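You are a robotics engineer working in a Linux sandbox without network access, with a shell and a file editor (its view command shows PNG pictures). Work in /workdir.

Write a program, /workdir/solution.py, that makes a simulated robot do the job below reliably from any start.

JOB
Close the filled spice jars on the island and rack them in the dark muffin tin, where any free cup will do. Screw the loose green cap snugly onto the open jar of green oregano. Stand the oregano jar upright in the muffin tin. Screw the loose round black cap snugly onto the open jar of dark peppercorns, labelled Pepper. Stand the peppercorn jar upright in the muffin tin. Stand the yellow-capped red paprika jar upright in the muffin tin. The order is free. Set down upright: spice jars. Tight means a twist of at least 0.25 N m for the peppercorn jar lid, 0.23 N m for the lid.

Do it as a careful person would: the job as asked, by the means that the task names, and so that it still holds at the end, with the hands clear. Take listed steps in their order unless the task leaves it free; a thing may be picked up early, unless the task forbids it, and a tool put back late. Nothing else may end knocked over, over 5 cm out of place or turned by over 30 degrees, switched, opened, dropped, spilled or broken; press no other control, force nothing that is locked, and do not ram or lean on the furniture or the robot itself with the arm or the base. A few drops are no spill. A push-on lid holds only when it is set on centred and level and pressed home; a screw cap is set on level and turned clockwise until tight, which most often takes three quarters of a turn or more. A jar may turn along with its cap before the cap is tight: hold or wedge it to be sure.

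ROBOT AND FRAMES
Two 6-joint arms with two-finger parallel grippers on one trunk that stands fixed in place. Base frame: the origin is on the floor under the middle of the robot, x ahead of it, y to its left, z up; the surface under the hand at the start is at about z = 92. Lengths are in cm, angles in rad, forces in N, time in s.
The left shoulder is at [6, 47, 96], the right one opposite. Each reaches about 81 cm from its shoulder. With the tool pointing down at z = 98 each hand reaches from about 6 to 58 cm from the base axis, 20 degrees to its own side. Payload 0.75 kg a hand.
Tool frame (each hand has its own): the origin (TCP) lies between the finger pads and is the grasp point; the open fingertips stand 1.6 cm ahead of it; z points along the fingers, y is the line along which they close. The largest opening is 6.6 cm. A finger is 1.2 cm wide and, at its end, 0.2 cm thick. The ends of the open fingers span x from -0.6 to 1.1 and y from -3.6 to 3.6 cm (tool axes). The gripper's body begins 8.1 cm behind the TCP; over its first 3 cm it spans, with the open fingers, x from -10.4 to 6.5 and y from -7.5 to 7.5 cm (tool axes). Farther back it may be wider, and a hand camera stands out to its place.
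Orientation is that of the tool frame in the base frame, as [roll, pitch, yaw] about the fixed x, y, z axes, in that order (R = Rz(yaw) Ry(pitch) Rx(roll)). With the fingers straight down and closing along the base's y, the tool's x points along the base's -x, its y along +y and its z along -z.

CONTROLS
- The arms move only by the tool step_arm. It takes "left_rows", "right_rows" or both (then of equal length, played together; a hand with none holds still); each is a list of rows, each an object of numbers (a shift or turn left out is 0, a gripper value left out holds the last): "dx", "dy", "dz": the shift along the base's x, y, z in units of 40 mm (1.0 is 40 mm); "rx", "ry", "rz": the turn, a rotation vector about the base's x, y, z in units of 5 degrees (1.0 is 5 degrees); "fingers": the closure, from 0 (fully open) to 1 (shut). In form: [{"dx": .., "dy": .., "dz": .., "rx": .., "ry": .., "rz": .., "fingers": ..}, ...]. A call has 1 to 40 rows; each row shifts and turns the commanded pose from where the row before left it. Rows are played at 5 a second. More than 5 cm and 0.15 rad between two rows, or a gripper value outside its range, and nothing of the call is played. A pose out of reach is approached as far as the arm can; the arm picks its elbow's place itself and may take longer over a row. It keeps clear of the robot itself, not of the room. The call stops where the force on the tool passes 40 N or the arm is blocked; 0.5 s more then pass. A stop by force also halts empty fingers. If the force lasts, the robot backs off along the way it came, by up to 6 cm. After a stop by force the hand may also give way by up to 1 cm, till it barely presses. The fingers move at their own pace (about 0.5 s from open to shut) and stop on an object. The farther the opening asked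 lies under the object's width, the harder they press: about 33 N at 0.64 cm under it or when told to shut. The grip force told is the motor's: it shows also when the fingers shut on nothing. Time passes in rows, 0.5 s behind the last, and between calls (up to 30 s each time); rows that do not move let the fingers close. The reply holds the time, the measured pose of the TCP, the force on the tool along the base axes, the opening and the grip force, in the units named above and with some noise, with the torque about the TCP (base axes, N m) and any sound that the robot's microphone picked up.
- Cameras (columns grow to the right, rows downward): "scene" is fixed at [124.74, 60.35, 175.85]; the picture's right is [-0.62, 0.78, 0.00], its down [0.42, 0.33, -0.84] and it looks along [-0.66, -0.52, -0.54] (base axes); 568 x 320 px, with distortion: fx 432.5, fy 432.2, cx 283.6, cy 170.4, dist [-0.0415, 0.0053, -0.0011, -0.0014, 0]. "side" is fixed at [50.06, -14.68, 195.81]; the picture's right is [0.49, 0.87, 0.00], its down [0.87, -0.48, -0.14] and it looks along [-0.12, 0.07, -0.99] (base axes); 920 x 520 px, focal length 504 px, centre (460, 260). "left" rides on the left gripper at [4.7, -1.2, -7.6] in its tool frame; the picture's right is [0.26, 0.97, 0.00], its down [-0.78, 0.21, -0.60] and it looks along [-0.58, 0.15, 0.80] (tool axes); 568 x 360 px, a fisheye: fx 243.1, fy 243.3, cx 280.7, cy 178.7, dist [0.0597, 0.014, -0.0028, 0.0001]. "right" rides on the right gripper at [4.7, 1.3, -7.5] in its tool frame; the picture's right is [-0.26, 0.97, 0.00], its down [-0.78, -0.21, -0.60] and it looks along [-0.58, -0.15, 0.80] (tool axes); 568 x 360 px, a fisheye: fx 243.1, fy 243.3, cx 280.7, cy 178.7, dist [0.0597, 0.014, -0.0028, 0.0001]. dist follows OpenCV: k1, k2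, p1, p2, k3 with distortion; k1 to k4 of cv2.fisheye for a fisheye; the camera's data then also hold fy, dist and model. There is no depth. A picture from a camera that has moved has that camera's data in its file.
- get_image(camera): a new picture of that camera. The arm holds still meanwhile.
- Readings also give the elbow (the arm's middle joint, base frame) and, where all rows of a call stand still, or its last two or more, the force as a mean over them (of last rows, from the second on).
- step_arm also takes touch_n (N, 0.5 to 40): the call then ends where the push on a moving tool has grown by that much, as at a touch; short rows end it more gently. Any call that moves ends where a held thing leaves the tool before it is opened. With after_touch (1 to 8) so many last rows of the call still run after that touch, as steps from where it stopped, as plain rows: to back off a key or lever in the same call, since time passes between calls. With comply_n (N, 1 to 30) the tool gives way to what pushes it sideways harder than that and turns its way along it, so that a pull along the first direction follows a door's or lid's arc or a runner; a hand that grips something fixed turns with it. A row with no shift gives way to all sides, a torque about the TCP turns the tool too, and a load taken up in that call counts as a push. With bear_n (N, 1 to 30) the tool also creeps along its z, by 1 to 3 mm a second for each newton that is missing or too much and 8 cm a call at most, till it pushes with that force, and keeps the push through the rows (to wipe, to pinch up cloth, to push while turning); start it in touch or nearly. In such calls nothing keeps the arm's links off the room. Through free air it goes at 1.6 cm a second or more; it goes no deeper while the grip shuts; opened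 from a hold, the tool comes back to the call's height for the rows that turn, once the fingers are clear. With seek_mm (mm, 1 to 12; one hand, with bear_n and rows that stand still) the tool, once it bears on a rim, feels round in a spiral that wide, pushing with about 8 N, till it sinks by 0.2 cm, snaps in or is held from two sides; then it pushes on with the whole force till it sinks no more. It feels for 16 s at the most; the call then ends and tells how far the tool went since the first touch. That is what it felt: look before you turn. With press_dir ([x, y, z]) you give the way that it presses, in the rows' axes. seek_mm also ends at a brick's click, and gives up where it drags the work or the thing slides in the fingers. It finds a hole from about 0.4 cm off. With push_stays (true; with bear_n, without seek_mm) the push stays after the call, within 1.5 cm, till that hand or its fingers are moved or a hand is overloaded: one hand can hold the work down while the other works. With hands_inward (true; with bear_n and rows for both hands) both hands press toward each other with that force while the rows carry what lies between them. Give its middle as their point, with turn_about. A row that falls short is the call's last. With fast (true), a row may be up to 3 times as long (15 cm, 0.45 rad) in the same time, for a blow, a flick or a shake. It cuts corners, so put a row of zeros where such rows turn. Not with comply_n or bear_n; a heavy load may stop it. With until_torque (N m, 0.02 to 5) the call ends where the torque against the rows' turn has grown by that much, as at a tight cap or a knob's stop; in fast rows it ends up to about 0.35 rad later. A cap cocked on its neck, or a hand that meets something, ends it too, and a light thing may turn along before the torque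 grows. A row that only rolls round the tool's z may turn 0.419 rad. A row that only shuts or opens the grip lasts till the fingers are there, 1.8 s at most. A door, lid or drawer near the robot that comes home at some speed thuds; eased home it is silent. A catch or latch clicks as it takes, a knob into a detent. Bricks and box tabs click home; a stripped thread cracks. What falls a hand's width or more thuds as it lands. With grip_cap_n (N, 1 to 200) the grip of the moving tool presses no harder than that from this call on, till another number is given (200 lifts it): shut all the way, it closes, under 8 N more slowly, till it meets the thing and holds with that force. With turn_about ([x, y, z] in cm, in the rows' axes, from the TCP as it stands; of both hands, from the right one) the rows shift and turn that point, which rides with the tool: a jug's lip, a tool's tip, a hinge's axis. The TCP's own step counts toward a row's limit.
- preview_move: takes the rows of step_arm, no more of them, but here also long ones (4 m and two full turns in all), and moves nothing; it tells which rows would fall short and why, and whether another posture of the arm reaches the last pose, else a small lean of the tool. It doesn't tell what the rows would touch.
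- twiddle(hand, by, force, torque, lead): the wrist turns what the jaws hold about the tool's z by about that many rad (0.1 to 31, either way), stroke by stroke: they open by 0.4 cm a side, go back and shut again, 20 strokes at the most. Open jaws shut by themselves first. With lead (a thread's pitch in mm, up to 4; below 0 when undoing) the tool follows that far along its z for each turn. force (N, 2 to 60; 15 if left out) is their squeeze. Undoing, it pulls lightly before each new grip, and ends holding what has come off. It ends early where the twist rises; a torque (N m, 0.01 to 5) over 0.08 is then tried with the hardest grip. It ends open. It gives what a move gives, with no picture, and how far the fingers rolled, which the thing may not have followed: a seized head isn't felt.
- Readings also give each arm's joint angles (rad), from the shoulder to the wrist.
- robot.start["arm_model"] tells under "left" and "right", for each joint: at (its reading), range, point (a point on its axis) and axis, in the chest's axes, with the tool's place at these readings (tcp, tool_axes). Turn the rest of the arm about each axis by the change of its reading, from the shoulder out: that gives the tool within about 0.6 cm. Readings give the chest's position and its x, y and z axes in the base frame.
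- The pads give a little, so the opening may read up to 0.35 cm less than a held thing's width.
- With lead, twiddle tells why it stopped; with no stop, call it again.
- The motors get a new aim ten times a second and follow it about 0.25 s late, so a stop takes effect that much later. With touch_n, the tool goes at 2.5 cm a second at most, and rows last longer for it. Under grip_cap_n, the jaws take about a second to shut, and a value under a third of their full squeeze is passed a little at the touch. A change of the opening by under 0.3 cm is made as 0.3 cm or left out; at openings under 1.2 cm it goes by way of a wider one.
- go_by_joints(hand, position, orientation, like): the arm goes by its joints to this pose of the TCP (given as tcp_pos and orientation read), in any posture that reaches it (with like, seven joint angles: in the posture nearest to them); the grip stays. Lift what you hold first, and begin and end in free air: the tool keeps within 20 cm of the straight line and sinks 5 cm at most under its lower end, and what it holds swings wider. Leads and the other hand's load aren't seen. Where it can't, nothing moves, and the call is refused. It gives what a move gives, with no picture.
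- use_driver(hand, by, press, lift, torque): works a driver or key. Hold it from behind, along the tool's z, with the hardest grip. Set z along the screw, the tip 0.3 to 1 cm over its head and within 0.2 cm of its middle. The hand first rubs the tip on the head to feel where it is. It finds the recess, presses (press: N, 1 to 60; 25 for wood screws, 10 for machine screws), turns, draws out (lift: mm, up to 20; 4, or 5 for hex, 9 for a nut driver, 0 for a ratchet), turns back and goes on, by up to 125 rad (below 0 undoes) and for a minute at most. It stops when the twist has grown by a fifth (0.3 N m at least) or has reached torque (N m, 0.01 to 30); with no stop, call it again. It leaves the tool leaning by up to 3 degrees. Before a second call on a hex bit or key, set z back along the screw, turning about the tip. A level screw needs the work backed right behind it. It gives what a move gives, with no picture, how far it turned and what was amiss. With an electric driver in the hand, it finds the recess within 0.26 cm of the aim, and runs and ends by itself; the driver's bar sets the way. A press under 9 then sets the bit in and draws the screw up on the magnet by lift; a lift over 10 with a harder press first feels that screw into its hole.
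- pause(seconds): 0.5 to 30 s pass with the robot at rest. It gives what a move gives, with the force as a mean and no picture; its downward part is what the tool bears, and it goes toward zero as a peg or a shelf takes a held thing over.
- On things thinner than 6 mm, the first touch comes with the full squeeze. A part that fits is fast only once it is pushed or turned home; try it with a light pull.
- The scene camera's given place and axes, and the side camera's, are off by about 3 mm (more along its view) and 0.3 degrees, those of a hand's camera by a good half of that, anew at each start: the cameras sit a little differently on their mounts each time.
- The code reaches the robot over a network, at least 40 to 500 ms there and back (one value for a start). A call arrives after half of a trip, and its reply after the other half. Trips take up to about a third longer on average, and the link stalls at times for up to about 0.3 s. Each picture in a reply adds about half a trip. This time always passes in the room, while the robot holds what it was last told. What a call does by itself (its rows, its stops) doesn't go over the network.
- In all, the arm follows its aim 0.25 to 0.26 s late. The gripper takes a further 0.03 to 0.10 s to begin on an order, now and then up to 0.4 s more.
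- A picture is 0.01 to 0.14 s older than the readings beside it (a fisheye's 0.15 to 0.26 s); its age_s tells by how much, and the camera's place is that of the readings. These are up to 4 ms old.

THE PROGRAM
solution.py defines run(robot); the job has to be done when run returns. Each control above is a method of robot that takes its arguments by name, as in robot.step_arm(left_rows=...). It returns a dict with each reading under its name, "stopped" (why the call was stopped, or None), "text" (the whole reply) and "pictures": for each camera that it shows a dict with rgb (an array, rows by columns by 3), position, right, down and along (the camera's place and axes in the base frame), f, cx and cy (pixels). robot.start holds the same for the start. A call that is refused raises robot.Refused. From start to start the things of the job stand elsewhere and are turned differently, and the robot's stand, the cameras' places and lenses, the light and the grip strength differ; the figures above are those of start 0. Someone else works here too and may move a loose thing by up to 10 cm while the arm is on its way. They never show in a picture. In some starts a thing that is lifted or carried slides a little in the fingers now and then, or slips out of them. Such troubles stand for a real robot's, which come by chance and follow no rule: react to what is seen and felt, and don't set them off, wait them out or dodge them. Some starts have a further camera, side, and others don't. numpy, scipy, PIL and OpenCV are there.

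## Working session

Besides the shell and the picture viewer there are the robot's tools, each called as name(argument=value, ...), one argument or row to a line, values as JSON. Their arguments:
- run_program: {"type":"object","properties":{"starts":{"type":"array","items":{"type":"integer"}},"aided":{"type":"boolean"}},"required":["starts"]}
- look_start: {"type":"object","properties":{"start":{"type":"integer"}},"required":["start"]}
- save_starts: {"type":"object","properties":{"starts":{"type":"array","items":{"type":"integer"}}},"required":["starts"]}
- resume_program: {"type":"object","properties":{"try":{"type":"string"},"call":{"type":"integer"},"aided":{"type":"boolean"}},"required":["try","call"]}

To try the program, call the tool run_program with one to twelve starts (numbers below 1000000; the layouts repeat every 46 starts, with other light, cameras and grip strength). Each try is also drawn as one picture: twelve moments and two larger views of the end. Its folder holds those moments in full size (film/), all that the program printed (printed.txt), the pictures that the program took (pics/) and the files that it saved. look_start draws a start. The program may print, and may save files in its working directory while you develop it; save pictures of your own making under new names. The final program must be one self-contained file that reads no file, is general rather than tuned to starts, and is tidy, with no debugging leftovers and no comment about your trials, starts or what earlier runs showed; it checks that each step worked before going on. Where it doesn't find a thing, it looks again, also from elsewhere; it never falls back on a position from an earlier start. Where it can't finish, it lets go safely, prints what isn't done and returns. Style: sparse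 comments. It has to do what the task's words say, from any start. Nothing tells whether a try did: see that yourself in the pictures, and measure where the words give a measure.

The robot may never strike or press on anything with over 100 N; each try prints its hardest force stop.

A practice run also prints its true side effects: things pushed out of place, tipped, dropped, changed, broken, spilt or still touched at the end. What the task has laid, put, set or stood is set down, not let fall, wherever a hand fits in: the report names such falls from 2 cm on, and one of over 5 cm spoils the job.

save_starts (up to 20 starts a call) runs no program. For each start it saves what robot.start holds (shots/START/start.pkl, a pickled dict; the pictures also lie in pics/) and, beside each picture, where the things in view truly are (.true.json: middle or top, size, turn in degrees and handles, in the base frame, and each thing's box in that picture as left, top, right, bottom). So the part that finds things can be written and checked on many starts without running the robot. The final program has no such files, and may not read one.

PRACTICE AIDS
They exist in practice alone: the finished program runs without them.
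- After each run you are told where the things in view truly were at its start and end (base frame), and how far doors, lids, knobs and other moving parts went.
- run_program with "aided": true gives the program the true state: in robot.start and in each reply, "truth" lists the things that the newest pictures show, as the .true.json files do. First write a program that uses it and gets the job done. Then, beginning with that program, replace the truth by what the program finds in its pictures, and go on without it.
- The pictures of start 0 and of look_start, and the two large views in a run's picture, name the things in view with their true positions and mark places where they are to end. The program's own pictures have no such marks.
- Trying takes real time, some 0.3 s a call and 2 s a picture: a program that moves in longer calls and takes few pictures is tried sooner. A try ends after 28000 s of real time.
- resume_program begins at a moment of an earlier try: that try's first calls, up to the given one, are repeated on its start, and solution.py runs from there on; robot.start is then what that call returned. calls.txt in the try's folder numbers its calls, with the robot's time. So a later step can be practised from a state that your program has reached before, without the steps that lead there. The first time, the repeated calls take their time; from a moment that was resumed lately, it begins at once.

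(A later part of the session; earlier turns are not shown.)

```bash
cd /workdir; ls; ls dev dev/src; wc -l dev/src/*; cat dev/build.sh; cat dev/src/1_base.py dev/src/2_arm.py
```

```text
dev
pics
runs
shots
solution.py
start0
dev:
build.sh
cam.py
ds.py
e1.py
e2.py
e3.py
e4.py
e5.py
e6.py
ed.py
errfit.py
ev2.py
events.py
fing.py
fing2.py
grip.py
lag.py
lag2.py
lib0.py
lib1.py
logger.py
m1.png
m2.png
mlog.py
mont.py
plot.py
replay.py
sol.py
src
src_v1
src_v2
summ.py
summ2.py
t_a.py
t_cal.py
t_chroma.py
t_cls.py
t_cmd.py
t_crop.py
t_dbg.py
t_det.py
t_dry.py
t_ext.py
t_fit.py
t_geo.py
t_load.py
t_loc.py
t_mask.py
t_open.py
t_pep.py
t_pics.py
t_route.py
t_seat.py
t_show.py
t_sig.py
t_tin.py
t_track.py
t_x.py
tin1.py
tinfit.py
trace.py
x_a.py
x_b.py
x_c.py
x_look.py
x_seat.py
x_survey.py

dev/src:
1_base.py
2_arm.py
3_view.py
4_tin.py
5_things.py
6_world.py
7_plan.py
8_eyes.py
9_job.py
   73 dev/src/1_base.py
  202 dev/src/2_arm.py
  153 dev/src/3_view.py
  143 dev/src/4_tin.py
  223 dev/src/5_things.py
  169 dev/src/6_world.py
  264 dev/src/7_plan.py
  259 dev/src/8_eyes.py
  355 dev/src/9_job.py
 1841 total
#!/bin/bash
# build.sh [extra files]: dev build (with logger); build.sh final
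cd /workdir
if [ "$1" = final ]; then cat dev/src/[1-9]_*.py > solution.py; else cat dev/src/[1-9]_*.py "$@" dev/logger.py > solution.py; fi
cat dev/src/[1-9]_*.py > dev/sol.py
python -c "import ast;ast.parse(open('solution.py').read())"
"""Caps the two open spice jars and racks all three jars in the muffin tin. Lengths in cm, angles in rad."""
import copy
import itertools
from dataclasses import dataclass, replace

import cv2
import numpy as np
from scipy import ndimage
from scipy.optimize import least_squares
from scipy.spatial import distance
from scipy.spatial.transform import Rotation

DEG = np.pi / 180
UP = np.array([0, 0, 1.])
DOWN = 90 * DEG
TABLE = 92.0


class Trouble(Exception):
    """A step did not work out."""


def rot(v):
    return Rotation.from_rotvec(v).as_matrix()


def rotvec(R):
    return Rotation.from_matrix(R).as_rotvec()


def rz(a):
    c, s = np.cos(a), np.sin(a)
    return np.array([[c, -s, 0], [s, c, 0], [0, 0, 1]])


def ry(a):
    c, s = np.cos(a), np.sin(a)
    return np.array([[c, 0, s], [0, 1, 0], [-s, 0, c]])


def wrap(a):
    return (a + np.pi) % (2 * np.pi) - np.pi


def norm(v):
    return np.linalg.norm(v, axis=-1)


def unit(v):
    return v / (norm(v)[..., None] + 1e-12)


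def at(xy, z):
    return np.array([xy[0], xy[1], z], float)


def circle(n):
    a = np.arange(n) * 2 * np.pi / n
    return np.stack([np.cos(a), np.sin(a), 0 * a], 1)


def aim(heading, pitch, roll=0.0):
    """Tool axes for fingers that point along the heading, pitched below the horizon."""
    return rz(heading) @ ry(np.pi / 2 + pitch) @ rz(roll)


def sample(image, uv):
    uv = np.asarray(uv, np.float32)
    flat = uv.reshape(-1, uv.shape[-2], 2)
    out = cv2.remap(image, flat, None, cv2.INTER_LINEAR, borderMode=cv2.BORDER_REPLICATE)
    return out.reshape(uv.shape[:-1] + image.shape[2:])


# ---------------------------------------------------------------- arms

# Joints: waist, shoulder, elbow, forearm roll, wrist pitch, tool roll.
JOINT_LOW = np.array([-3.0, -1.75, 0.55, -3.0, -1.75, -2.95])
JOINT_HIGH = np.array([3.0, 1.17, 2.95, 3.0, 2.15, 2.95])
PLAY = np.array([.002, .016, .006, .002, .004, .002])  # lag of a joint behind its aim, from friction
STIFFNESS = np.array([150, 130, 330, np.inf, 70, np.inf])  # N m per rad


def split(row):
    """A row in as many equal parts as its length calls for."""
    shift, turn = (norm(np.array([row.get(kind + axis, 0) for axis in "xyz"])) for kind in "dr")
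    n = int(max(shift / 1.2, turn / 1.68)) + 1
    return [{name: value / n for name, value in row.items()}] * n


def halved(path):
    """The same way in twice as many steps."""
    return path[:1] + [q for a, b in zip(path, path[1:]) for q in ((a + b) / 2, b)]


class Link:
    """The robot's calls, with the newest readings."""

    def __init__(self, robot):
        self.robot = robot
        self.last = robot.start

    def call(self, name, **args):
        try:
            reply = getattr(self.robot, name)(**args)
        except self.robot.Refused as why:
            raise Trouble(f"{name} was refused: {why}")
        if "left_tcp_pos" in reply:
            self.last = reply
        return reply


class Arm:
    def __init__(self, link, name):
        self.link, self.name = link, name
        model = link.last["arm_model"][name]
        points = np.array(model["point"])
        upper = points[3] - points[1]
        self.shoulder = points[1] + link.last["chest position"]
        self.lengths = norm(np.array([upper, points[5] - points[3], model["tcp"] - points[5]]))
        self.bend = np.arctan2(upper @ np.cross(model["axis"][1], UP), upper[2]) - model["at"][1]
        g = np.sign(model["axis"][0][2])
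        self.signs = np.array([g, 1, 1, g, 1, g])
        self.side = np.sign(self.shoulder[1])
        self.zero = np.zeros(6)  # true minus read joint angles
        self.play = np.zeros(6)
        self.load = None

    def read(self, what):
        return np.array(self.link.last[f"{self.name}_{what}"], float)

    def opening(self):
        return float(self.read("opening"))

    def force(self):
        return self.read("mean force" if f"{self.name}_mean force" in self.link.last else "ft_force")

    def joints(self):
        return self.read("joint angles")[[0, 1, 3, 4, 5, 6]] * self.signs + self.zero

    def chain(self, q):
        """Elbow, wrist, TCP and tool axes."""
        waist = rz(q[0])
        elbow = self.shoulder + waist @ ry(q[1] + self.bend)[:, 2] * self.lengths[0]
        fore = waist @ ry(q[1] + q[2])
        wrist = elbow + fore[:, 2] * self.lengths[1]
        R = fore @ rz(q[3]) @ ry(q[4]) @ rz(q[5])
        return elbow, wrist, wrist + R[:, 2] * self.lengths[2], R

    def pose(self, q=None):
        return self.chain(self.joints() if q is None else q)[2:]

    def solve(self, p, R):
        """Joint angles for a pose, with the forearm rolled least."""
        a, b, c = self.lengths
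        w = p - R[:, 2] * c - self.shoulder
        d = np.clip(norm(w), 1, a + b - .01)
        q0 = np.arctan2(w[1], w[0])
        q1 = np.arccos(w[2] / norm(w)) - np.arccos((a * a + d * d - b * b) / (2 * a * d)) - self.bend
        q2 = np.arccos((d * d - a * a - b * b) / (2 * a * b)) + self.bend
        M = (rz(q0) @ ry(q1 + q2)).T @ R
        q3 = np.arctan(M[1, 2] * M[0, 2] / (M[0, 2] ** 2 + 1e-6))
        M = rz(-q3) @ M
        return np.array([q0, q1, q2, q3, np.arctan2(M[0, 2], M[2, 2]), np.arctan2(M[1, 0], M[1, 1])])

    @staticmethod
    def allows(q, slack=0.0):
        return bool(np.all(q > JOINT_LOW - slack * np.eye(6)[2]) and np.all(q < JOINT_HIGH))

    def heading(self, p):
        return np.arctan2(p[1] - self.shoulder[1], p[0] - self.shoulder[0])

    def reach(self, p):
        return norm(np.asarray(p)[..., :2] - self.shoulder[:2])

    def polar(self, heading, radius, z):
        return at(self.shoulder[:2] + radius * np.array([np.cos(heading), np.sin(heading)]), z)

    def slack(self, limit=1):
        """How far the motors' aim lies from the joints, judged by the torque they spend."""
        q = self.joints()
        elbow, wrist, _, _ = self.chain(q)
        F, across = self.force() / 100, rz(q[0])[:, 1]
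        about_shoulder = np.cross(wrist - self.shoulder, F)
        pitch_axis = (rz(q[0]) @ ry(q[1] + q[2]) @ rz(q[3]))[:, 1]
        torque = np.array([about_shoulder[2], about_shoulder @ across - .35, np.cross(wrist - elbow, F) @ across,
                           0, self.read("moment") @ pitch_axis, 0])
        return np.where(np.isfinite(STIFFNESS), np.clip(-torque / STIFFNESS, -limit * PLAY, limit * PLAY), self.play)

    def send(self, rows, **options):
        rows = [part for row in rows for part in split(row)]
        for i in range(0, len(rows), 40):
            reply = self.link.call("step_arm", **{f"{self.name}_rows": rows[i:i + 40]}, **options)
            if reply["stopped"]:
                return reply["stopped"]
        return None

    def row(self, q0, q1):
        (a, A), (b, B) = self.pose(q0 - self.zero), self.pose(q1 - self.zero)
        values = [*(b - a) / 4, *rotvec(B @ A.T) / (5 * DEG)]
        return dict(zip(("dx", "dy", "dz", "rx", "ry", "rz"), map(float, values)))

    def follow(self, path, **options):
        """Plays joint waypoints, leading each joint by its play."""
        self.play = self.slack()
        q, rows = path[0], []
        for ahead in path[1:]:
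            before = q + self.play
            self.play = np.clip(self.play + np.where(abs(ahead - q) > .0015, np.sign(ahead - q), 0), -PLAY, PLAY)
            q = ahead
            rows.append(self.row(before, q + self.play))
        return self.send(rows, **options)

    def line(self, start, end, step=2.0):
        (a, A), (b, B) = start, end
        turn = rotvec(B @ A.T)
        n = int(max(1, np.ceil(norm(b - a) / step), np.ceil(norm(turn) / .125)))
        return [self.solve(a + (b - a) * t, rot(turn * t) @ A) for t in np.linspace(0, 1, n + 1)]

    def arc(self, q0, q1, bulge=(0, 0), step=3.0):
        """Poses on an arc round the shoulder, whose middle is pushed aside by the bulge."""
        ends = np.array([[self.heading(p), self.reach(p), p[2]] for p, _ in (self.pose(q0), self.pose(q1))])

        def waypoint(t):
            return (self.polar(*ends[0] + t * (ends[1] - ends[0])) + at(bulge, 0) * np.sin(np.pi * t),
                    self.pose(q0 + t * (q1 - q0))[1])

        poses = [waypoint(t) for t in np.linspace(0, 1, 5)]
        n = 4 * max(max(norm(b - a) / step, norm(rotvec(B @ A.T)) / .11) for (a, A), (b, B) in zip(poses, poses[1:]))
        return [waypoint(t) for t in np.linspace(0, 1, int(n) + 2)]

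    def through(self, poses, step=3.0):
        return [self.solve(*poses[0])] + [q for pair in zip(poses, poses[1:]) for q in self.line(*pair, 1.2 * step)[1:]]

    def swing_to(self, q):
        self.follow(self.through(self.arc(self.joints(), q)))

    def drawn_in(self, p, R):
        """The pose itself, or if it is beyond an easy reach, the same drawn in towards the shoulder."""
        w = p - R[:, 2] * self.lengths[2] - self.shoulder
        excess = norm(w[:2]) - np.sqrt(max(58.6 ** 2 - w[2] ** 2, 0))
        return p - max(excess, 0) * at(unit(w[:2]), 0), R

    def rest(self):
        heading = self.side * 25 * DEG
        return self.polar(heading, 25, TABLE + 24), aim(heading, DOWN)

    def park(self):
        self.swing_to(self.solve(*self.rest()))

    def move(self, p, R, step=2.0, **options):
        return self.follow(self.line(self.pose(), (p, R), step), **options)

    def settle(self, p, R, within=.13, tries=7):
        for _ in range(tries):
            a, A = self.pose()
            if norm((p - a) * [1, 1, .5]) < within and norm(rotvec(R @ A.T)) < 4 * within * DEG:
                return
            self.move(p, R)

    def roll(self, angle, step, **options):
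        """Turns the tool about its own axis."""
        turn = self.pose(self.joints() - self.zero)[1][:, 2] * step / (5 * DEG)
        return self.send([dict(zip(("rx", "ry", "rz"), map(float, turn)))] * round(angle / step), **options)

    def relax(self):
        """Brings the aim back to where the arm is, so that it neither creeps nor presses."""
        q = self.joints()
        self.send([self.row(q + self.slack(4), q), {}])
        self.play[:] = 0

    def fingers(self, closure, **options):
        self.send([{"fingers": float(closure)}, {}], **options)
        return self.opening()
```

```bash
cd /workdir; cat dev/src/9_job.py
```

```text
# ---------------------------------------------------------------- the job

SNUG = .52  # N m as the wrist reads it, with about 0.1 of its own friction
STEPS, SETBACKS = 45, 12
BORE = 1.8  # inner radius of a cap


class Job:
    def __init__(self, robot):
        self.link = Link(robot)
        self.arms = [Arm(self.link, name) for name in ("left", "right")]
        self.world = World(self.arms)
        self.eyes = Eyes(self.link, self.world)
        self.planner = Planner(self.world)

    def check(self, arm, stopped=None):
        if arm.load and arm.opening() < 2 * arm.load.thing.radius - 1.2:
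            thing, arm.load = arm.load.thing, None
            raise Moved(f"the {thing.name} slipped out of the {arm.name} hand")
        if stopped and arm.joints()[2] > .95:  # a stretched arm reads its own friction as a large force
            raise Trouble(f"the {arm.name} arm was stopped: {stopped}")

    def travel(self, arm, pose, target=None):
        for _ in range(3):
            stopped = arm.follow(self.world.route(arm, arm.solve(*pose), target))
            self.check(arm, stopped)
            if not stopped or norm(arm.pose()[0] - pose[0]) < 1.5:
                return
        raise Trouble(f"the {arm.name} arm does not get through")

    def rest(self, arm):
        if norm(arm.pose()[0] - arm.rest()[0]) > 4:
            self.travel(arm, arm.rest())

    def approach(self, grip, thing):
        """Comes up to the thing, looking again at each stage, and ends with the open pads around it."""
        arm, near = grip.arm, near_look(thing)
        afar = replace(grip, pitch=max(grip.pitch, 55 * DEG))
        self.travel(arm, afar.pose(thing.grip_point(), 15), thing)
        view = self.eyes.look(arm)
        self.eyes.locate(view, thing)
        self.eyes.check_others(view, thing)
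        for _ in range(3):
            self.travel(arm, grip.pose(thing.grip_point(), near), thing)
            if self.eyes.locate(self.eyes.look(arm), thing) < 1:
                break
        else:
            raise Moved(f"the {thing.name} cannot be made out")
        arm.settle(*grip.pose(thing.grip_point(), .55 * near), within=.3)
        if self.eyes.locate(self.eyes.look(arm), thing) > 1:
            raise Moved(f"the {thing.name} is not where it was")
        self.check(arm, arm.move(*grip.pose(thing.grip_point()), step=1))
        arm.settle(*grip.pose(thing.grip_point()))

    def grasp(self, arm, thing):
        if abs(arm.fingers(1) - (2 * thing.radius - .15)) > .6:
            raise Moved(f"the {arm.name} hand missed the {thing.name}")

    def pick(self, grip, thing):
        arm = grip.arm
        self.approach(grip, thing)
        self.grasp(arm, thing)
        p, R = arm.pose()
        foot = thing.foot() - R[:, 1] * ((thing.grip_point() - p) @ R[:, 1])
        arm.load = Load(thing, grip, foot, (p, R))
        if isinstance(thing, Jar):
            view = self.eyes.picture(arm.name)
            found, fit = fit_shape(view, thing.shape, foot, reach=.6)
            arm.load = Load(thing, grip, found if fit > .25 else foot, (p, R))
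            self.eyes.note_jar(view, arm.load)

    def watch(self, arm, view=None):
        """Looks at the held thing. Returns how far it has moved in the fingers."""
        self.check(arm)
        measure = self.eyes.track_jar if isinstance(arm.load.thing, Jar) else self.eyes.measure_cap
        return measure(view or self.eyes.picture(arm.name), arm.load)

    def over_tin(self, load):
        return self.world.tin.distance(load.placed()[0]) < load.thing.radius + .3

    def lift(self, arm):
        """Lifts the held thing clear of what is under it. Tells whether it still sits well in the fingers."""
        load = arm.load
        for _ in range(3):
            rise = (TIN_TOP if self.over_tin(load) else TABLE) + HOVER - load.placed()[0][2]
            if rise < .8:
                break
            p, R = arm.pose()
            self.check(arm, arm.move(*arm.drawn_in(p + (rise + .3) * UP, R), step=.7))
            self.watch(arm)
        return load.slid() < load.thing.height / 6

    def look_past_load(self, arm):
        view = self.eyes.look(arm)
        self.check(arm)
        return view

    def upright(self, grip, foot):
        """The pose that stands the held thing on that point."""
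        load, R = grip.arm.load, grip.pose(foot)[1]
        R = rot(np.cross(R @ load.axis, UP)) @ R
        return foot - R @ load.foot, R

    def haul(self, grip, foot, anyhow):
        """Carries the held thing in short stretches, with a look at it after each. Gives up if it slides far."""
        arm, load = grip.arm, grip.arm.load
        for _ in range(8):
            if not (anyhow or self.over_tin(load) or load.slid() < load.thing.height / 6):
                return False
            if self.lift(arm) or anyhow or self.over_tin(load):
                path = self.world.route(arm, arm.solve(*self.upright(grip, foot)))[1:]
                while path:
                    n = 2 if self.world.tin.distance(load.placed()[0]) < 9 else 4
                    self.check(arm, arm.follow(halved([arm.joints()] + path[:n])))
                    path = path[n:]
                    if self.watch(arm) > .4:
                        break
                else:
                    return True
        raise Trouble(f"the {load.thing.name} keeps sliding in the fingers")

    def lower(self, arm, p, R):
        """Lowers the tool to p, and a little farther, till its load bears on something."""
        lowest = p[2] - 1 - (0 if arm.load.seen else arm.load.slid())
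        if arm.pose()[0][2] > p[2] + 1.2:
            self.check(arm, arm.move(p + .7 * UP, R, step=.6))
        for _ in range(12):
            z = arm.pose()[0][2]
            arm.move(at(p, z - .7), R, step=.35)
            self.check(arm)
            if z - arm.pose()[0][2] < .2 or arm.force()[2] > 22 or arm.pose()[0][2] < lowest:
                return

    def withdraw(self, arm, back):
        """Lets go and draws the hand back along its fingers."""
        arm.relax()
        if arm.opening() > 1.5:
            arm.fingers(0)
        arm.load = None
        p, R = arm.pose()
        arm.move(*arm.drawn_in(p - back * R[:, 2] + .5 * UP, R), step=1.2)
        if arm.opening() < OPEN - .3:
            arm.fingers(0)

    def set_down(self, grip, xy, cup=None):
        arm, thing, floor = grip.arm, grip.arm.load.thing, TABLE if cup is None else CUP_FLOOR
        self.lower(arm, *self.upright(grip, at(xy, floor)))
        if isinstance(thing, Jar):
            self.watch(arm)
            foot, axes = arm.load.placed()
            if arm.load.seen and (foot[2] > floor + 1.6 or axes[2, 2] < np.cos(14 * DEG)):
                raise Trouble(f"the {thing.name} does not go down")
            thing.cup = cup
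        thing.xy, thing.base = arm.load.placed()[0][:2], floor
        self.withdraw(arm, near_look(thing))

    def sink(self, grip, xy):
        """Lowers the held jar into a cup, and tells whether it went in without catching."""
        arm = grip.arm
        arm.settle(*self.upright(grip, at(xy, TIN_TOP + HOVER / 2)), within=.25, tries=4)
        for height in (2.1, 1):
            self.check(arm, arm.move(*self.upright(grip, at(xy, CUP_FLOOR + height)), step=.4))
            if self.watch(arm) > .5:
                foot = arm.load.placed()[0]
                return norm(foot - at(xy, CUP_FLOOR)) < 1.2
        return True

    def rack(self, grip, cup):
        arm, jar = grip.arm, grip.arm.load.thing
        for _ in range(4):
            if not self.haul(grip, self.world.tin.place(CUPS[cup]) + HOVER * UP, False) or not arm.load.seen:
                break
            self.eyes.check_tin(self.look_past_load(arm))
            xy = self.world.tin.place(CUPS[cup])[:2]
            if self.sink(grip, xy):
                self.set_down(grip, xy, cup)
                return self.eyes.check_racked(self.eyes.look(arm), jar)
        self.put_down(arm)

    def carry(self, plan):
        arm = plan.take.arm
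        self.pick(plan.take, plan.thing)
        if plan.cup is not None:
            self.rack(plan.give, plan.cup)
        elif self.haul(plan.give, at(plan.xy, TABLE + HOVER), False):
            self.set_down(plan.give, plan.xy)
        else:
            self.put_down(arm)

    def find_mouth(self, grip, jar):
        """Looks into the jar from straight above, past the held cap."""
        arm = grip.arm
        for _ in range(3):
            R = grip.pose(jar.foot())[1]
            self.travel(arm, arm.drawn_in(jar.foot() + (jar.height + 6.5) * UP - R @ [3, -1.2 * arm.side, 0], R))
            view = self.look_past_load(arm)
            if not self.eyes.cap_in_place(view, arm.load):
                raise Trouble(f"the {jar.cap.name} has shifted in the fingers")
            foot, fit = fit_shape(view.without([arm.load]), jar.mouth, jar.foot())
            shift = norm(foot[:2] - jar.xy)
            if fit < .25:
                shift = self.eyes.locate(view, jar) + 1
            else:
                jar.xy = foot[:2]
            if self.planner.seat_cost(arm, jar, jar.xy, -1) == np.inf:
                break
            if shift < 1:
                return
        raise Moved(f"the {jar.name} is not where it was")

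    def seat(self, grip, jar, aside):
        """Hooks the tilted cap over the near side of the neck and levels it. Tells whether it sank in."""
        arm, out = grip.arm, at(unit(jar.xy - grip.arm.shoulder[:2]), 0)
        mouth = jar.foot() + jar.height * UP + aside * np.cross(UP, out)
        depth = jar.height + jar.cap.height - jar.closed_height - .3

        def pose(across, height, tilt):
            turn = rot(np.cross(out, UP) * tilt * DEG)
            R, low_edge = turn @ self.upright(grip, mouth)[1], mouth + (across - BORE) * out + height * UP
            return low_edge + BORE * turn @ out - R @ arm.load.foot, R

        arm.move(*pose(-2.2, 1.9, 22))
        arm.move(*pose(-1.4, 1.1, 22), step=.3)
        arm.move(*pose(-.75, .45, 22), step=.3)
        jar.offered = True
        arm.follow(arm.through([arm.pose(), pose(.35, -.62, 22), pose(.3, -.65, 12), pose(.2, -.8, 0)], .2))
        self.lower(arm, *pose(0, -depth, 0))
        seated = arm.load.placed()[0][2] < mouth[2] - depth + .5
        arm.relax()
        if not seated:
            self.check(arm, arm.move(*pose(0, 2, 0), step=.7))
        return seated

    def cap(self, arm, jar):
        """Sets the loose cap on the jar's neck and gives it a first half turn."""
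        grip = Grip(arm, DOWN, SEAT_TURN)
        self.pick(self.planner.cap_grip(arm, jar.cap), jar.cap)
        if not self.lift(arm):
            return self.put_down(arm)
        for aside in (0, 0, .2, -.2, 0):
            self.find_mouth(grip, jar)
            if self.seat(grip, jar, aside):
                break
        else:
            raise Trouble(f"the {jar.cap.name} does not go onto the {jar.name}")
        arm.roll(FIRST_TURN, 7.5 * DEG, bear_n=3, until_torque=.2)
        jar.xy = arm.load.placed()[0][:2]
        jar.wear_cap(jar.closed_height + .2)
        self.withdraw(arm, 6)

    def tighten(self, arm, jar):
        holder = self.world.other(arm)
        self.approach(steadying(holder), jar)
        self.grasp(holder, jar)
        holder.relax()
        self.twist(arm, jar)
        self.withdraw(arm, 7)
        self.rest(arm)
        self.withdraw(holder, 8)

    def twist(self, arm, jar):
        """Turns the cap clockwise, stroke by stroke, till the wrist feels it snug."""
        holder, grip = self.world.other(arm), self.planner.twist_grip(arm, jar.xy)
        self.travel(arm, grip.pose(jar.foot() + jar.height * UP, 6), jar)
        foot, fit = fit_shape(self.eyes.look(arm), jar.top, jar.foot(), reach=1.2)
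        if fit < .25:
            raise Moved(f"the {jar.cap.name} is not on the {jar.name}")
        offset = foot[:2] - holder.pose()[0][:2]
        R = replace(grip, turn=grip.turn + STROKE / 2).pose(foot)[1]
        arm.settle(foot + (jar.height + 2.5) * UP, R, within=.25, tries=3)
        for stroke in range(10):
            top = max(jar.closed_height, jar.height - .1 * stroke)
            arm.settle(at(holder.pose()[0][:2] + offset, jar.base + top) - .1 * R[:, 0], R)
            self.grasp(arm, jar.cap)
            if arm.roll(STROKE, 5 * DEG, bear_n=3, until_torque=.3) and self.snug(arm):
                jar.tight, jar.xy = True, holder.pose()[0][:2] + offset
                return jar.wear_cap(jar.closed_height)
            arm.relax()
            arm.fingers(.1)
        raise Trouble(f"the {jar.cap.name} does not come tight")

    def snug(self, arm):
        twists = []
        for _ in range(12):
            arm.roll(2 * DEG, DEG)
            twists.append(arm.read("moment")[2])
            if len(twists) > 1 and min(twists[-2:]) > SNUG - .06 and np.mean(twists[-2:]) > SNUG:
                return True
        return False

    def put_down(self, arm):
        """Sets what the hand holds on the counter: where it is, if there is room, or else on the nearest bare place."""
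        load, (p, R) = arm.load, arm.pose()
        load.thing.xy = xy = load.placed()[0][:2]
        grip = Grip(arm, load.pitch, wrap(np.arctan2(-R[0, 1], R[1, 1]) - arm.heading(xy)))
        if not self.planner.has_room(load.thing, xy):
            places = [(0, xy, None) for xy in self.planner.spots(load.thing, 2)]
            plan = self.planner.transfer(load.thing, places, [(0, grip)], False)
            if plan:
                grip, xy = plan.give, plan.xy
                self.haul(grip, at(xy, TABLE + HOVER), True)
        self.set_down(grip, xy)

    def clear_hands(self):
        for arm in sorted(self.arms, key=lambda arm: -arm.pose()[0][2]):
            if arm.load:
                arm.relax()
                self.put_down(arm)
            elif arm.pose()[0][2] < TABLE + 17 or arm.opening() < OPEN - .3:
                self.withdraw(arm, 7)
            self.rest(arm)

    def step(self):
        action, *args = self.planner.next_step()
        getattr(self, action)(*args)
        for arm in self.arms:
            self.rest(arm)

    def undone(self):
        left = [f"the {jar.cap.name} is not tight on the {jar.name}" for jar in self.world.jars if not jar.tight]
        return left + [f"the {jar.name} is not in the muffin tin" for jar in self.world.jars if not jar.racked]

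    def work(self):
        setbacks, unsure = 0, False
        for _ in range(STEPS):
            if setbacks == SETBACKS or not (unsure or self.undone()):
                return
            try:
                if self.world.counter is None:
                    self.eyes.survey()
                elif unsure:
                    self.clear_hands()
                    self.eyes.search(setbacks)
                unsure = False
                if self.undone():
                    self.step()
            except Trouble as why:
                print(f"Setback: {why}.")
                setbacks, unsure = setbacks + 1, True

    def let_go(self):
        for _ in range(3 if self.world.counter else 0):
            try:
                return self.clear_hands()
            except Trouble as why:
                print(f"While letting go: {why}.")


def run(robot):
    job = Job(robot)
    try:
        job.work()
    finally:
        job.let_go()
        print("Not done: " + "; ".join(job.undone()) + "." if job.undone() else "All three jars are closed and racked.")
```

```bash
cd /workdir; cat dev/src/5_things.py dev/src/6_world.py
```

```text
# ---------------------------------------------------------------- jars and caps

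CAP_RADIUS = 1.95
# Mixes of log RGB that are low on a thing of that colour and high around it.
CHANNELS = {"green": (1.2, -1.2, 0), "yellow": (0, -1, 1), "olive": (1.5, -2.5, 1), "red": (-1, 1, 0),
            "grey": (.33, .34, .33), "dark": (.14, .14, .14)}


@dataclass(frozen=True)
class Ring:
    """A level, round edge: all of it, its near half, or the half that looks the upper or the lower one."""
    channel: str
    radius: float
    height: float
    half: str
    lighter: int = 1  # outside or inside
    tube: float = 0  # radius of its cross-section

    def edge(self, eye):
        out, flip = circle(36), 1 if self.half == "near" or eye[2] > self.height else -1
        out = out[flip * {"all": 0, "upper": -1}.get(self.half, 1) * (out @ eye - self.radius) >= 0]
        points, tangents = out * self.radius + self.height * UP, np.cross(UP, out)
        lighter = flip * self.lighter * unit(np.cross(tangents, eye - points))
        return points + self.tube * lighter, tangents, lighter


@dataclass(frozen=True)
class Flanks:
    """The two sides of a cylinder."""
    channel: str
    radius: float
    low: float
    high: float

    def edge(self, eye):
        gap = norm(eye[:2])
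        heights = np.arange(self.low, self.high, .35 / np.clip(2 * gap / norm(eye), .1, 1))[:99 * (gap > 1.5 * self.radius)]
        angles = np.arctan2(eye[1], eye[0]) + np.array([-1, 1]) * np.arccos(min(1, self.radius / gap))
        out = np.repeat(np.c_[np.cos(angles), np.sin(angles), 0 * angles], len(heights), 0)
        return out * self.radius + np.tile(heights, 2)[:, None] * UP, UP + 0 * out, out


class Pattern:
    """The edges that a view shows on the near side of a jar, such as the print on its label."""
    channel = "grey"

    def __init__(self, view, radius, heights, foot, axes):
        eye = (view.pos - foot) @ axes
        angles = np.arctan2(eye[1], eye[0]) + np.arange(-.85, .85, .04 / radius)
        out = np.c_[np.cos(angles), np.sin(angles), 0 * angles]
        points = radius * out + np.arange(*heights, .04)[:, None, None] * UP
        uv = view.project(foot + points @ axes.T)
        patch = cv2.GaussianBlur(sample(view.grey, uv), (0, 0), 1.5)
        rise, sweep = np.gradient(patch)
        strength = np.hypot(rise, sweep) * cv2.erode(view.sees(uv).astype(np.uint8), np.ones((7, 7)))
        rows, columns = np.nonzero((strength == ndimage.maximum_filter(strength, 3)) & (strength > .06))
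        keep = np.argsort(-strength[rows, columns])[:100]
        rows, columns = rows[keep], columns[keep]
        lighter = unit(rise[rows, columns, None] * UP + sweep[rows, columns, None] * np.cross(UP, out[columns]))
        self.edges = points[rows, columns], np.cross(out[columns], lighter), lighter

    def edge(self, eye):
        return self.edges


def cap_shape(colour, low, high):
    radius = 1.94 if colour == "dark" else 1.87
    return (Ring(colour, radius, high - .08, "upper"), Ring(colour, radius, low, "near"),
            Flanks(colour, radius, low + .2, high - .2))


def spice_shape(colour):
    """Label, foot and sides of a short jar that is filled with a coloured spice."""
    return (Ring(colour, 2.15, 5.78, "near"), Ring("grey", 2.15, 5.78, "near"), Ring(colour, 2.05, .1, "near"),
            Flanks(colour, 2.1, 5.8, 7.4), Flanks("grey", 2.15, 5.8, 7.4))


@dataclass(eq=False)
class Thing:
    name: str
    radius: float
    height: float
    grip_height: float
    marks: tuple  # colours along its axis: (colour, height)
    top: tuple  # edges
    body: tuple = ()
    xy: np.ndarray = None
    base: float = TABLE

    @property
    def shape(self):
        return self.body + self.top

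    def foot(self):
        return at(self.xy, self.base)

    def grip_point(self):
        return at(self.xy, self.base + self.grip_height)

    def corners(self):
        ring = 1.1 * self.radius * circle(8)
        return self.foot() + np.vstack([ring, ring + self.height * UP])


@dataclass(eq=False)
class Jar(Thing):
    cap: Thing = None
    closed_height: float = 0
    mouth: tuple = ()  # its edges as seen from straight above
    offered: bool = False  # its cap has been brought to its neck
    capped: bool = False
    tight: bool = False
    cup: int = None

    def __post_init__(self):
        self.when_open = self.height, self.top, self.marks

    @property
    def racked(self):
        return self.cup is not None

    def wear_cap(self, height):
        colour = self.cap.top[0].channel
        self.capped, self.height, self.marks = True, height, ((colour, height - .7),)
        top, rim, sides = cap_shape(colour, height - self.cap.height, height)
        self.top = (top, sides) if colour == "dark" else (top, rim, sides)

    def lose_cap(self):
        self.capped, (self.height, self.top, self.marks) = False, self.when_open


def make_things():
    green = Thing("green cap", CAP_RADIUS, 1.8, 1.95, (("green", 1.2),), cap_shape("green", 0, 1.8))
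    black = Thing("black cap", CAP_RADIUS, 2.2, 2.15, (("dark", 1.4),), cap_shape("dark", 0, 2.2))
    paprika = Jar("paprika jar", 2.15, 10.3, 5.4, (("yellow", 9.7), ("warm", 7)), cap_shape("yellow", 8.45, 10.3),
                  spice_shape("red"), capped=True, tight=True)
    oregano = Jar("oregano jar", 2.15, 10.0, 5.4, (("olive", 5), ("olive", 6.2)),
                  (Flanks("grey", 1.72, 8.6, 9.8), Ring("grey", 1.42, 10, "all", -1)), spice_shape("olive"),
                  cap=green, closed_height=10.35, mouth=(Ring("olive", 1.33, 8.1, "all"), Ring("grey", 1.33, 8.1, "all")))
    collar, gap = Ring("dark", 1.8, 10.05, "all", 1, .14), Ring("dark", 1.8, 10.05, "all", -1, .14)
    peppercorns = (Flanks("grey", 2.3, 3, 8.6), Flanks("dark", 1.98, 3, 7.4), Ring("dark", 2, 7.4, "upper"),
                   Ring("dark", 2, .45, "near"), Ring("grey", 2.3, 6.8, "near"), replace(collar, half="lower"))
    pepper = Jar("peppercorn jar", 2.3, 12.3, 6.0, (("dark", 6.5), ("dark", 7.3)), (collar, gap), peppercorns,
                 cap=black, closed_height=12.7, mouth=(collar, replace(gap, half="upper"), Ring("dark", 2.05, 7.5, "near")))
    return [paprika, oregano, pepper], [green, black]


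def ramp(x, low, high):
    return np.clip((x - low) / (high - low), 0, 1)


def classify(view, counter_points, covering):
    """Soft colour classes of a picture, judged against the counter's own colour there."""
    uv = view.project(counter_points)
    seen = view.without(covering).sees(uv)
    if seen.sum() >= 40:
        near = np.argsort(norm(counter_points[seen] - view.pos))[:max(200, seen.sum() // 2)]
        shades = sample(view.log, uv[seen][near])
        view.camera.counter_shade = np.median(shades[shades[:, 1] >= np.median(shades[:, 1])], 0)
    if view.camera.counter_shade is None:
        return
    rel = cv2.GaussianBlur(view.log, (0, 0), .6) - view.camera.counter_shade
    u, v, light = rel[..., 0] - rel[..., 1], rel[..., 2] - rel[..., 1], rel[..., 1]
    green, red = ramp(-u, .18, .33), ramp(u, .27, .45)
    yellow = ramp(-v, .4, .7) * ramp(u, .03, .1) * ramp(light, -.85, -.55)
    olive = ramp(-v, .1, .28) * ramp(-u, 0, .06) * (1 - green)
    view.colours = {"green": green, "yellow": yellow, "warm": np.maximum(red, yellow), "olive": olive,
                    "dark": ramp(-light, .6, 1) * (1 - red) * (1 - green) * (1 - olive),
                    "counter": ramp(light, -.6, -.35) * ramp(-abs(u), -.1, -.06) * ramp(-abs(v), -.3, -.2)}


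def vote(views, thing, grid, tin, others):
    """For each cell, how well the views show the thing's colours there, and the weight of those that can tell."""
    total, weight = 0, 0
    for view in views:
        if view.colours is None:
            continue
        for colour, height in thing.marks:
            points = grid.plane(thing.base + height)
            uv = view.project(points)
            seen = view.without([*others, tin] if colour == "dark" else others).sees(uv).astype(np.float32)
            shade = sample(view.colours[colour], uv)
            across = unit(np.cross(UP, points - view.pos))
            beside = [sample(view.colours[colour], view.project(points + side * 3.3 * across)) for side in (-1, 1)]
            inner = cv2.GaussianBlur(shade, (0, 0), .6 / grid.cell)
            w = cv2.erode(seen, np.ones((3, 3))) * np.minimum(1, 60 / norm(points - view.pos))
            total, weight = total + w * inner * (1 - beside[0]) * (1 - beside[1]), weight + w
    return total / (weight + .3), weight / len(thing.marks)


def shows(view, thing, foot):
    """How well the view shows the thing's colours at that place, or None if it cannot tell."""
    points = np.vstack([foot + height * UP + .6 * circle(6) for _, height in thing.marks])
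    uv = view.project(points)
    if view.colours is None or view.sees(uv).mean() < .7:
        return None
    shades = [sample(view.colours[colour], part) for (colour, _), part in zip(thing.marks, uv.reshape(-1, 6, 2))]
    return float(np.mean(shades))


def fit_shape(view, shape, foot, axes=np.eye(3), ways=np.eye(3)[:2], reach=2.1):
    """Shifts the shape along the ways onto the picture's edges. Returns its foot and the fit from 0 to 1."""
    pixel = norm(foot - view.pos) / view.focal[0]
    for span, step, blur in ((reach, .15, round(max(1.2, .1 / pixel), 1)), (.15, .05, 1), (.045, .015, 1)):
        lines = [step * np.arange(-n, n + 1) for n in np.round(np.ones(len(ways)) * span / step)]
        shifts = np.array(list(itertools.product(*lines))) @ ways
        total, count, whole = 0, 0, 0
        for part in shape:
            if (part.channel, blur) not in view.fields:
                image = view.log @ np.array(CHANNELS[part.channel], np.float32)
                view.fields[part.channel, blur] = slopes(image, blur, .05 / blur)
            points, tangents, lighter = (v @ axes.T for v in part.edge((view.pos - foot) @ axes))
            if len(points):
                normal = view.outline(foot + points, tangents, lighter)[1]
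                uv = view.project(foot + points + shifts[:, None])
                seen = view.sees(uv)
                total += ((sample(view.fields[part.channel, blur], uv) * normal).sum(2) * seen).sum(1)
                count, whole = count + seen.sum(1), whole + len(points)
        scores = total / np.sqrt((count + 1) * np.maximum(count, .7 * whole))
        foot = foot + shifts[scores.argmax()]
    return foot, float(scores.max())


# ---------------------------------------------------------------- free space

OPEN = 6.6
BULGES = np.vstack([[0, 0]] + [radius * circle(8)[:, :2] for radius in (7, 3.5, 12)])


def box(xs, ys, zs):
    return np.array(list(itertools.product(xs, ys, zs)), float)


FINGER = np.vstack([box((-.15 - .25 * d, .9 + .28 * d), (0, .2 + .46 * d), (1.6 - d,)) for d in np.arange(0, 6.6, 1.3)]
                   + [box((-2.5, 2.7), (3.3,), (-7,))])
BODY = np.vstack([box((-2, 2), np.linspace(-7.6, 7.6, 7), (-7.8, -10.5)), box((4.3, 6.3), (-2.3, 2.3), (-7.6, -9.8)),
                  *[box((x,), (-2.1, 2.1), (z,)) for x, z in ((-10.2, -9.7), (-11.3, -12), (-6.3, -11.4), (-7.5, -14.2))]])


class Load:
    """A thing that stands on this foot and is gripped in this pose. Its foot and axis are kept in the tool frame."""

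    def __init__(self, thing, grip, foot, pose):
        self.thing, self.arm, self.pitch = thing, grip.arm, grip.pitch
        self.shape, self.fit, self.seen = thing.shape, 0, True
        self.put(foot, UP, pose)
        self.as_taken = self.foot, self.axis

    def put(self, foot, axis, pose=None):
        p, R = pose or self.arm.pose()
        self.foot, self.axis = (foot - p) @ R, axis @ R

    def slid(self):
        return norm(self.foot - self.as_taken[0])

    def placed(self, as_taken=False):
        """Its foot and its axes in the base frame."""
        (p, R), (foot, axis) = self.arm.pose(), self.as_taken if as_taken else (self.foot, self.axis)
        ahead = unit(np.cross([0, 1, 0], axis))
        return p + R @ foot, R @ np.column_stack([ahead, np.cross(axis, ahead), axis])

    def corners(self):
        foot, axes = self.placed()
        return foot + (self.thing.corners() - self.thing.foot()) @ axes.T


def arm_points(arm, q, opening=OPEN, load=None):
    """Points that cover the hand, the forearm and the load, each with a level and an upright radius."""
    elbow, wrist, p, R = arm.chain(q)
    finger = FINGER + [0, opening / 2, 0]
    hand = p + np.vstack([finger, finger * [1, -1, 1], BODY]) @ R.T
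    tube = np.vstack([np.linspace(p - 11.5 * R[:, 2], wrist, 4), np.linspace(wrist, elbow, 9)[1:]])
    parts = [np.c_[hand, np.zeros((len(hand), 2))], np.c_[tube, np.full((len(tube), 2), 3.3)]]
    if load:
        axis = p + np.linspace(load.foot, load.foot + load.axis * load.thing.height, 3) @ R.T
        parts.append(np.c_[axis, np.tile([load.thing.radius, 0], (3, 1))])
    return np.vstack(parts)


class Counter:
    """The counter top as the views show it: how much room there is at each place, and what else stands on it."""

    def __init__(self, views, tin, things=()):
        self.grid = grid = Grid((12, -90), (100, 90), 1)
        points = grid.plane(TABLE)
        gap = tin.distance(points)
        total, weight, known = 0, 0, gap < 4
        for view in views:
            if view.colours:
                uv, ray = view.project(points), view.pos - points
                seen = view.without([tin, *things]).sees(uv)
                w = seen * unit(ray)[..., 2] ** 2 * np.minimum(1, 60 / norm(ray))
                total, weight = total + w * sample(view.colours["counter"], uv), weight + w
        for thing in things:
            known |= norm(grid.xy - thing.xy) < 6
        bare = ndimage.binary_opening(known | (total > .55 * weight) & (weight > .05), iterations=2)
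        labels = ndimage.label(bare)[0]
        bare = labels == grid.lookup(labels, tin.xy)
        top = cv2.fillConvexPoly(np.zeros(bare.shape, np.uint8), cv2.convexHull(cv2.findNonZero(bare.astype(np.uint8))), 1)
        self.inside = ndimage.distance_transform_edt(top)
        foreign = ndimage.binary_opening(~bare & (self.inside > 4) & (weight > .3), iterations=3)
        self.foreign = ndimage.distance_transform_edt(~foreign) if foreign.any() else np.full(bare.shape, 99.)
        self.room = ndimage.distance_transform_edt(ndimage.binary_closing(bare, iterations=2))
        self.points = points[bare & ~known][::3]


class World:
    """What is known of the scene, and the room that it leaves the arms."""

    def __init__(self, arms):
        self.arms, self.tin, self.counter = arms, None, None
        self.jars, self.caps = make_things()
        self.blocked = []  # cups where a jar may lie

    def loads(self):
        return [arm.load for arm in self.arms if arm.load]

    def loose(self):
        """The things that belong on the counter for now."""
        held = [load.thing for load in self.loads()]
        things = [jar for jar in self.jars if not jar.racked] + [jar.cap for jar in self.jars if not jar.capped]
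        return [thing for thing in things if thing not in held]

    def standing(self):
        return [thing for thing in self.loose() if thing.xy is not None] + [jar for jar in self.jars if jar.racked]

    def move_tin(self, tin):
        self.tin = tin
        for jar in self.jars:
            if jar.racked:
                jar.xy = tin.place(CUPS[jar.cup])[:2]

    def other(self, arm):
        return self.arms[arm is self.arms[0]]

    def posts(self, skip=(), target=None):
        """The standing things as rows of x, y, radius and top; the open fingers may come closer to their target."""
        things = [thing for thing in self.standing() if thing not in skip]
        return np.array([[*t.xy, t.radius - .8 * (t is target), t.base + t.height] for t in things]).reshape(-1, 4)

    def gaps(self, points, posts):
        """The level and the upright gap from each point to the counter, the tin, foreign things and each post."""
        level = np.column_stack([np.full(len(points), -9.), self.tin.distance(points),
                                 self.counter.grid.lookup(self.counter.foreign, points) + 1,
                                 distance.cdist(points[:, :2], posts[:, :2]) - posts[:, 2]])
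        tops = np.r_[TABLE - 1.2, TIN_TOP - .8, TABLE + 14, posts[:, 3]]
        return level - points[:, 3:4], points[:, 2:3] - points[:, 4:] - tops

    def clearance(self, points, posts):
        return np.maximum(*self.gaps(points, posts)).min()

    def ways(self, arm, start, goal, posts, load=None, bulges=BULGES):
        """Ways between two sets of joint angles, with their costs. A load is kept low; an empty hand rises."""
        opening, low = 2 * load.thing.radius if load else OPEN, load is not None
        ends = [self.clearance(arm_points(arm, q, opening, load), posts) - .3 for q in (start, goal)]
        for bulge in bulges:
            poses = arm.arc(start, goal, bulge, 1.6 if low else 3)
            poses[1:-1] = [arm.drawn_in(*pose) for pose in poses[1:-1]]
            p = np.array([point for point, _ in poses])
            run = np.r_[0, np.cumsum(norm(np.diff(p[:, :2], axis=0)))]
            margins = np.minimum(1.8, np.minimum(ends[0] + .2 * run, ends[1] + .2 * (run[-1] - run)))
            z = p[:, 2].copy()
            for k in range(1, len(p) - 1):
                level, upright = self.gaps(arm_points(arm, arm.solve(*poses[k]), opening, load), posts)
                least = p[k, 2] + margins[k] + .8 - upright[level < margins[k]].min()
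                z[k] = max(least, min(p[0, 2], p[-1, 2]) if low else TABLE + 16 if run[-1] > 25 else p[k, 2])
            z = np.max(z - 1.3 * abs(run - run[:, None]), axis=1)
            lifted = [arm.drawn_in(at(point, height), R) for (point, R), height in zip(poses, z)]
            poses = poses[:1] + lifted[int(z[0] < p[0, 2] + .5):len(z) - int(z[-1] < p[-1, 2] + .5)] + poses[-1:]
            path = arm.through(poses, 1.6 if low else 3)
            if all(arm.allows(q, .12) for q in path[1:]) and abs(np.diff(path, axis=0))[1:].max(initial=0) < .6:
                over_tin = ramp(-self.tin.distance(p), -2, 0)
                off_counter = ramp(-self.counter.grid.lookup(self.counter.inside, p), -4, 0)
                risk = np.mean(.5 * (z - z.min()) + 4 * over_tin + 12 * off_counter) if low else 0
                rise = z.max() - max(p[0, 2], p[-1, 2])
                yield run[-1] * (1 + risk) + (8 if low else 1) * rise, rise, path

    def route(self, arm, goal, target=None):
        """The best free way to these joint angles."""
        other = self.other(arm)
        theirs = arm_points(other, other.joints(), other.opening(), other.load)
        posts = np.vstack([self.posts(target=target), np.c_[theirs[:, [0, 1, 3]], theirs[:, 2] + theirs[:, 4]]])
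        best = None
        for way in self.ways(arm, arm.joints(), goal, posts, arm.load):
            best = min(best or way, way, key=lambda way: way[0])
            if not arm.load and best[1] < 1:
                break
        if best is None:
            raise Trouble(f"no free way for the {arm.name} arm")
        return best[2]
```

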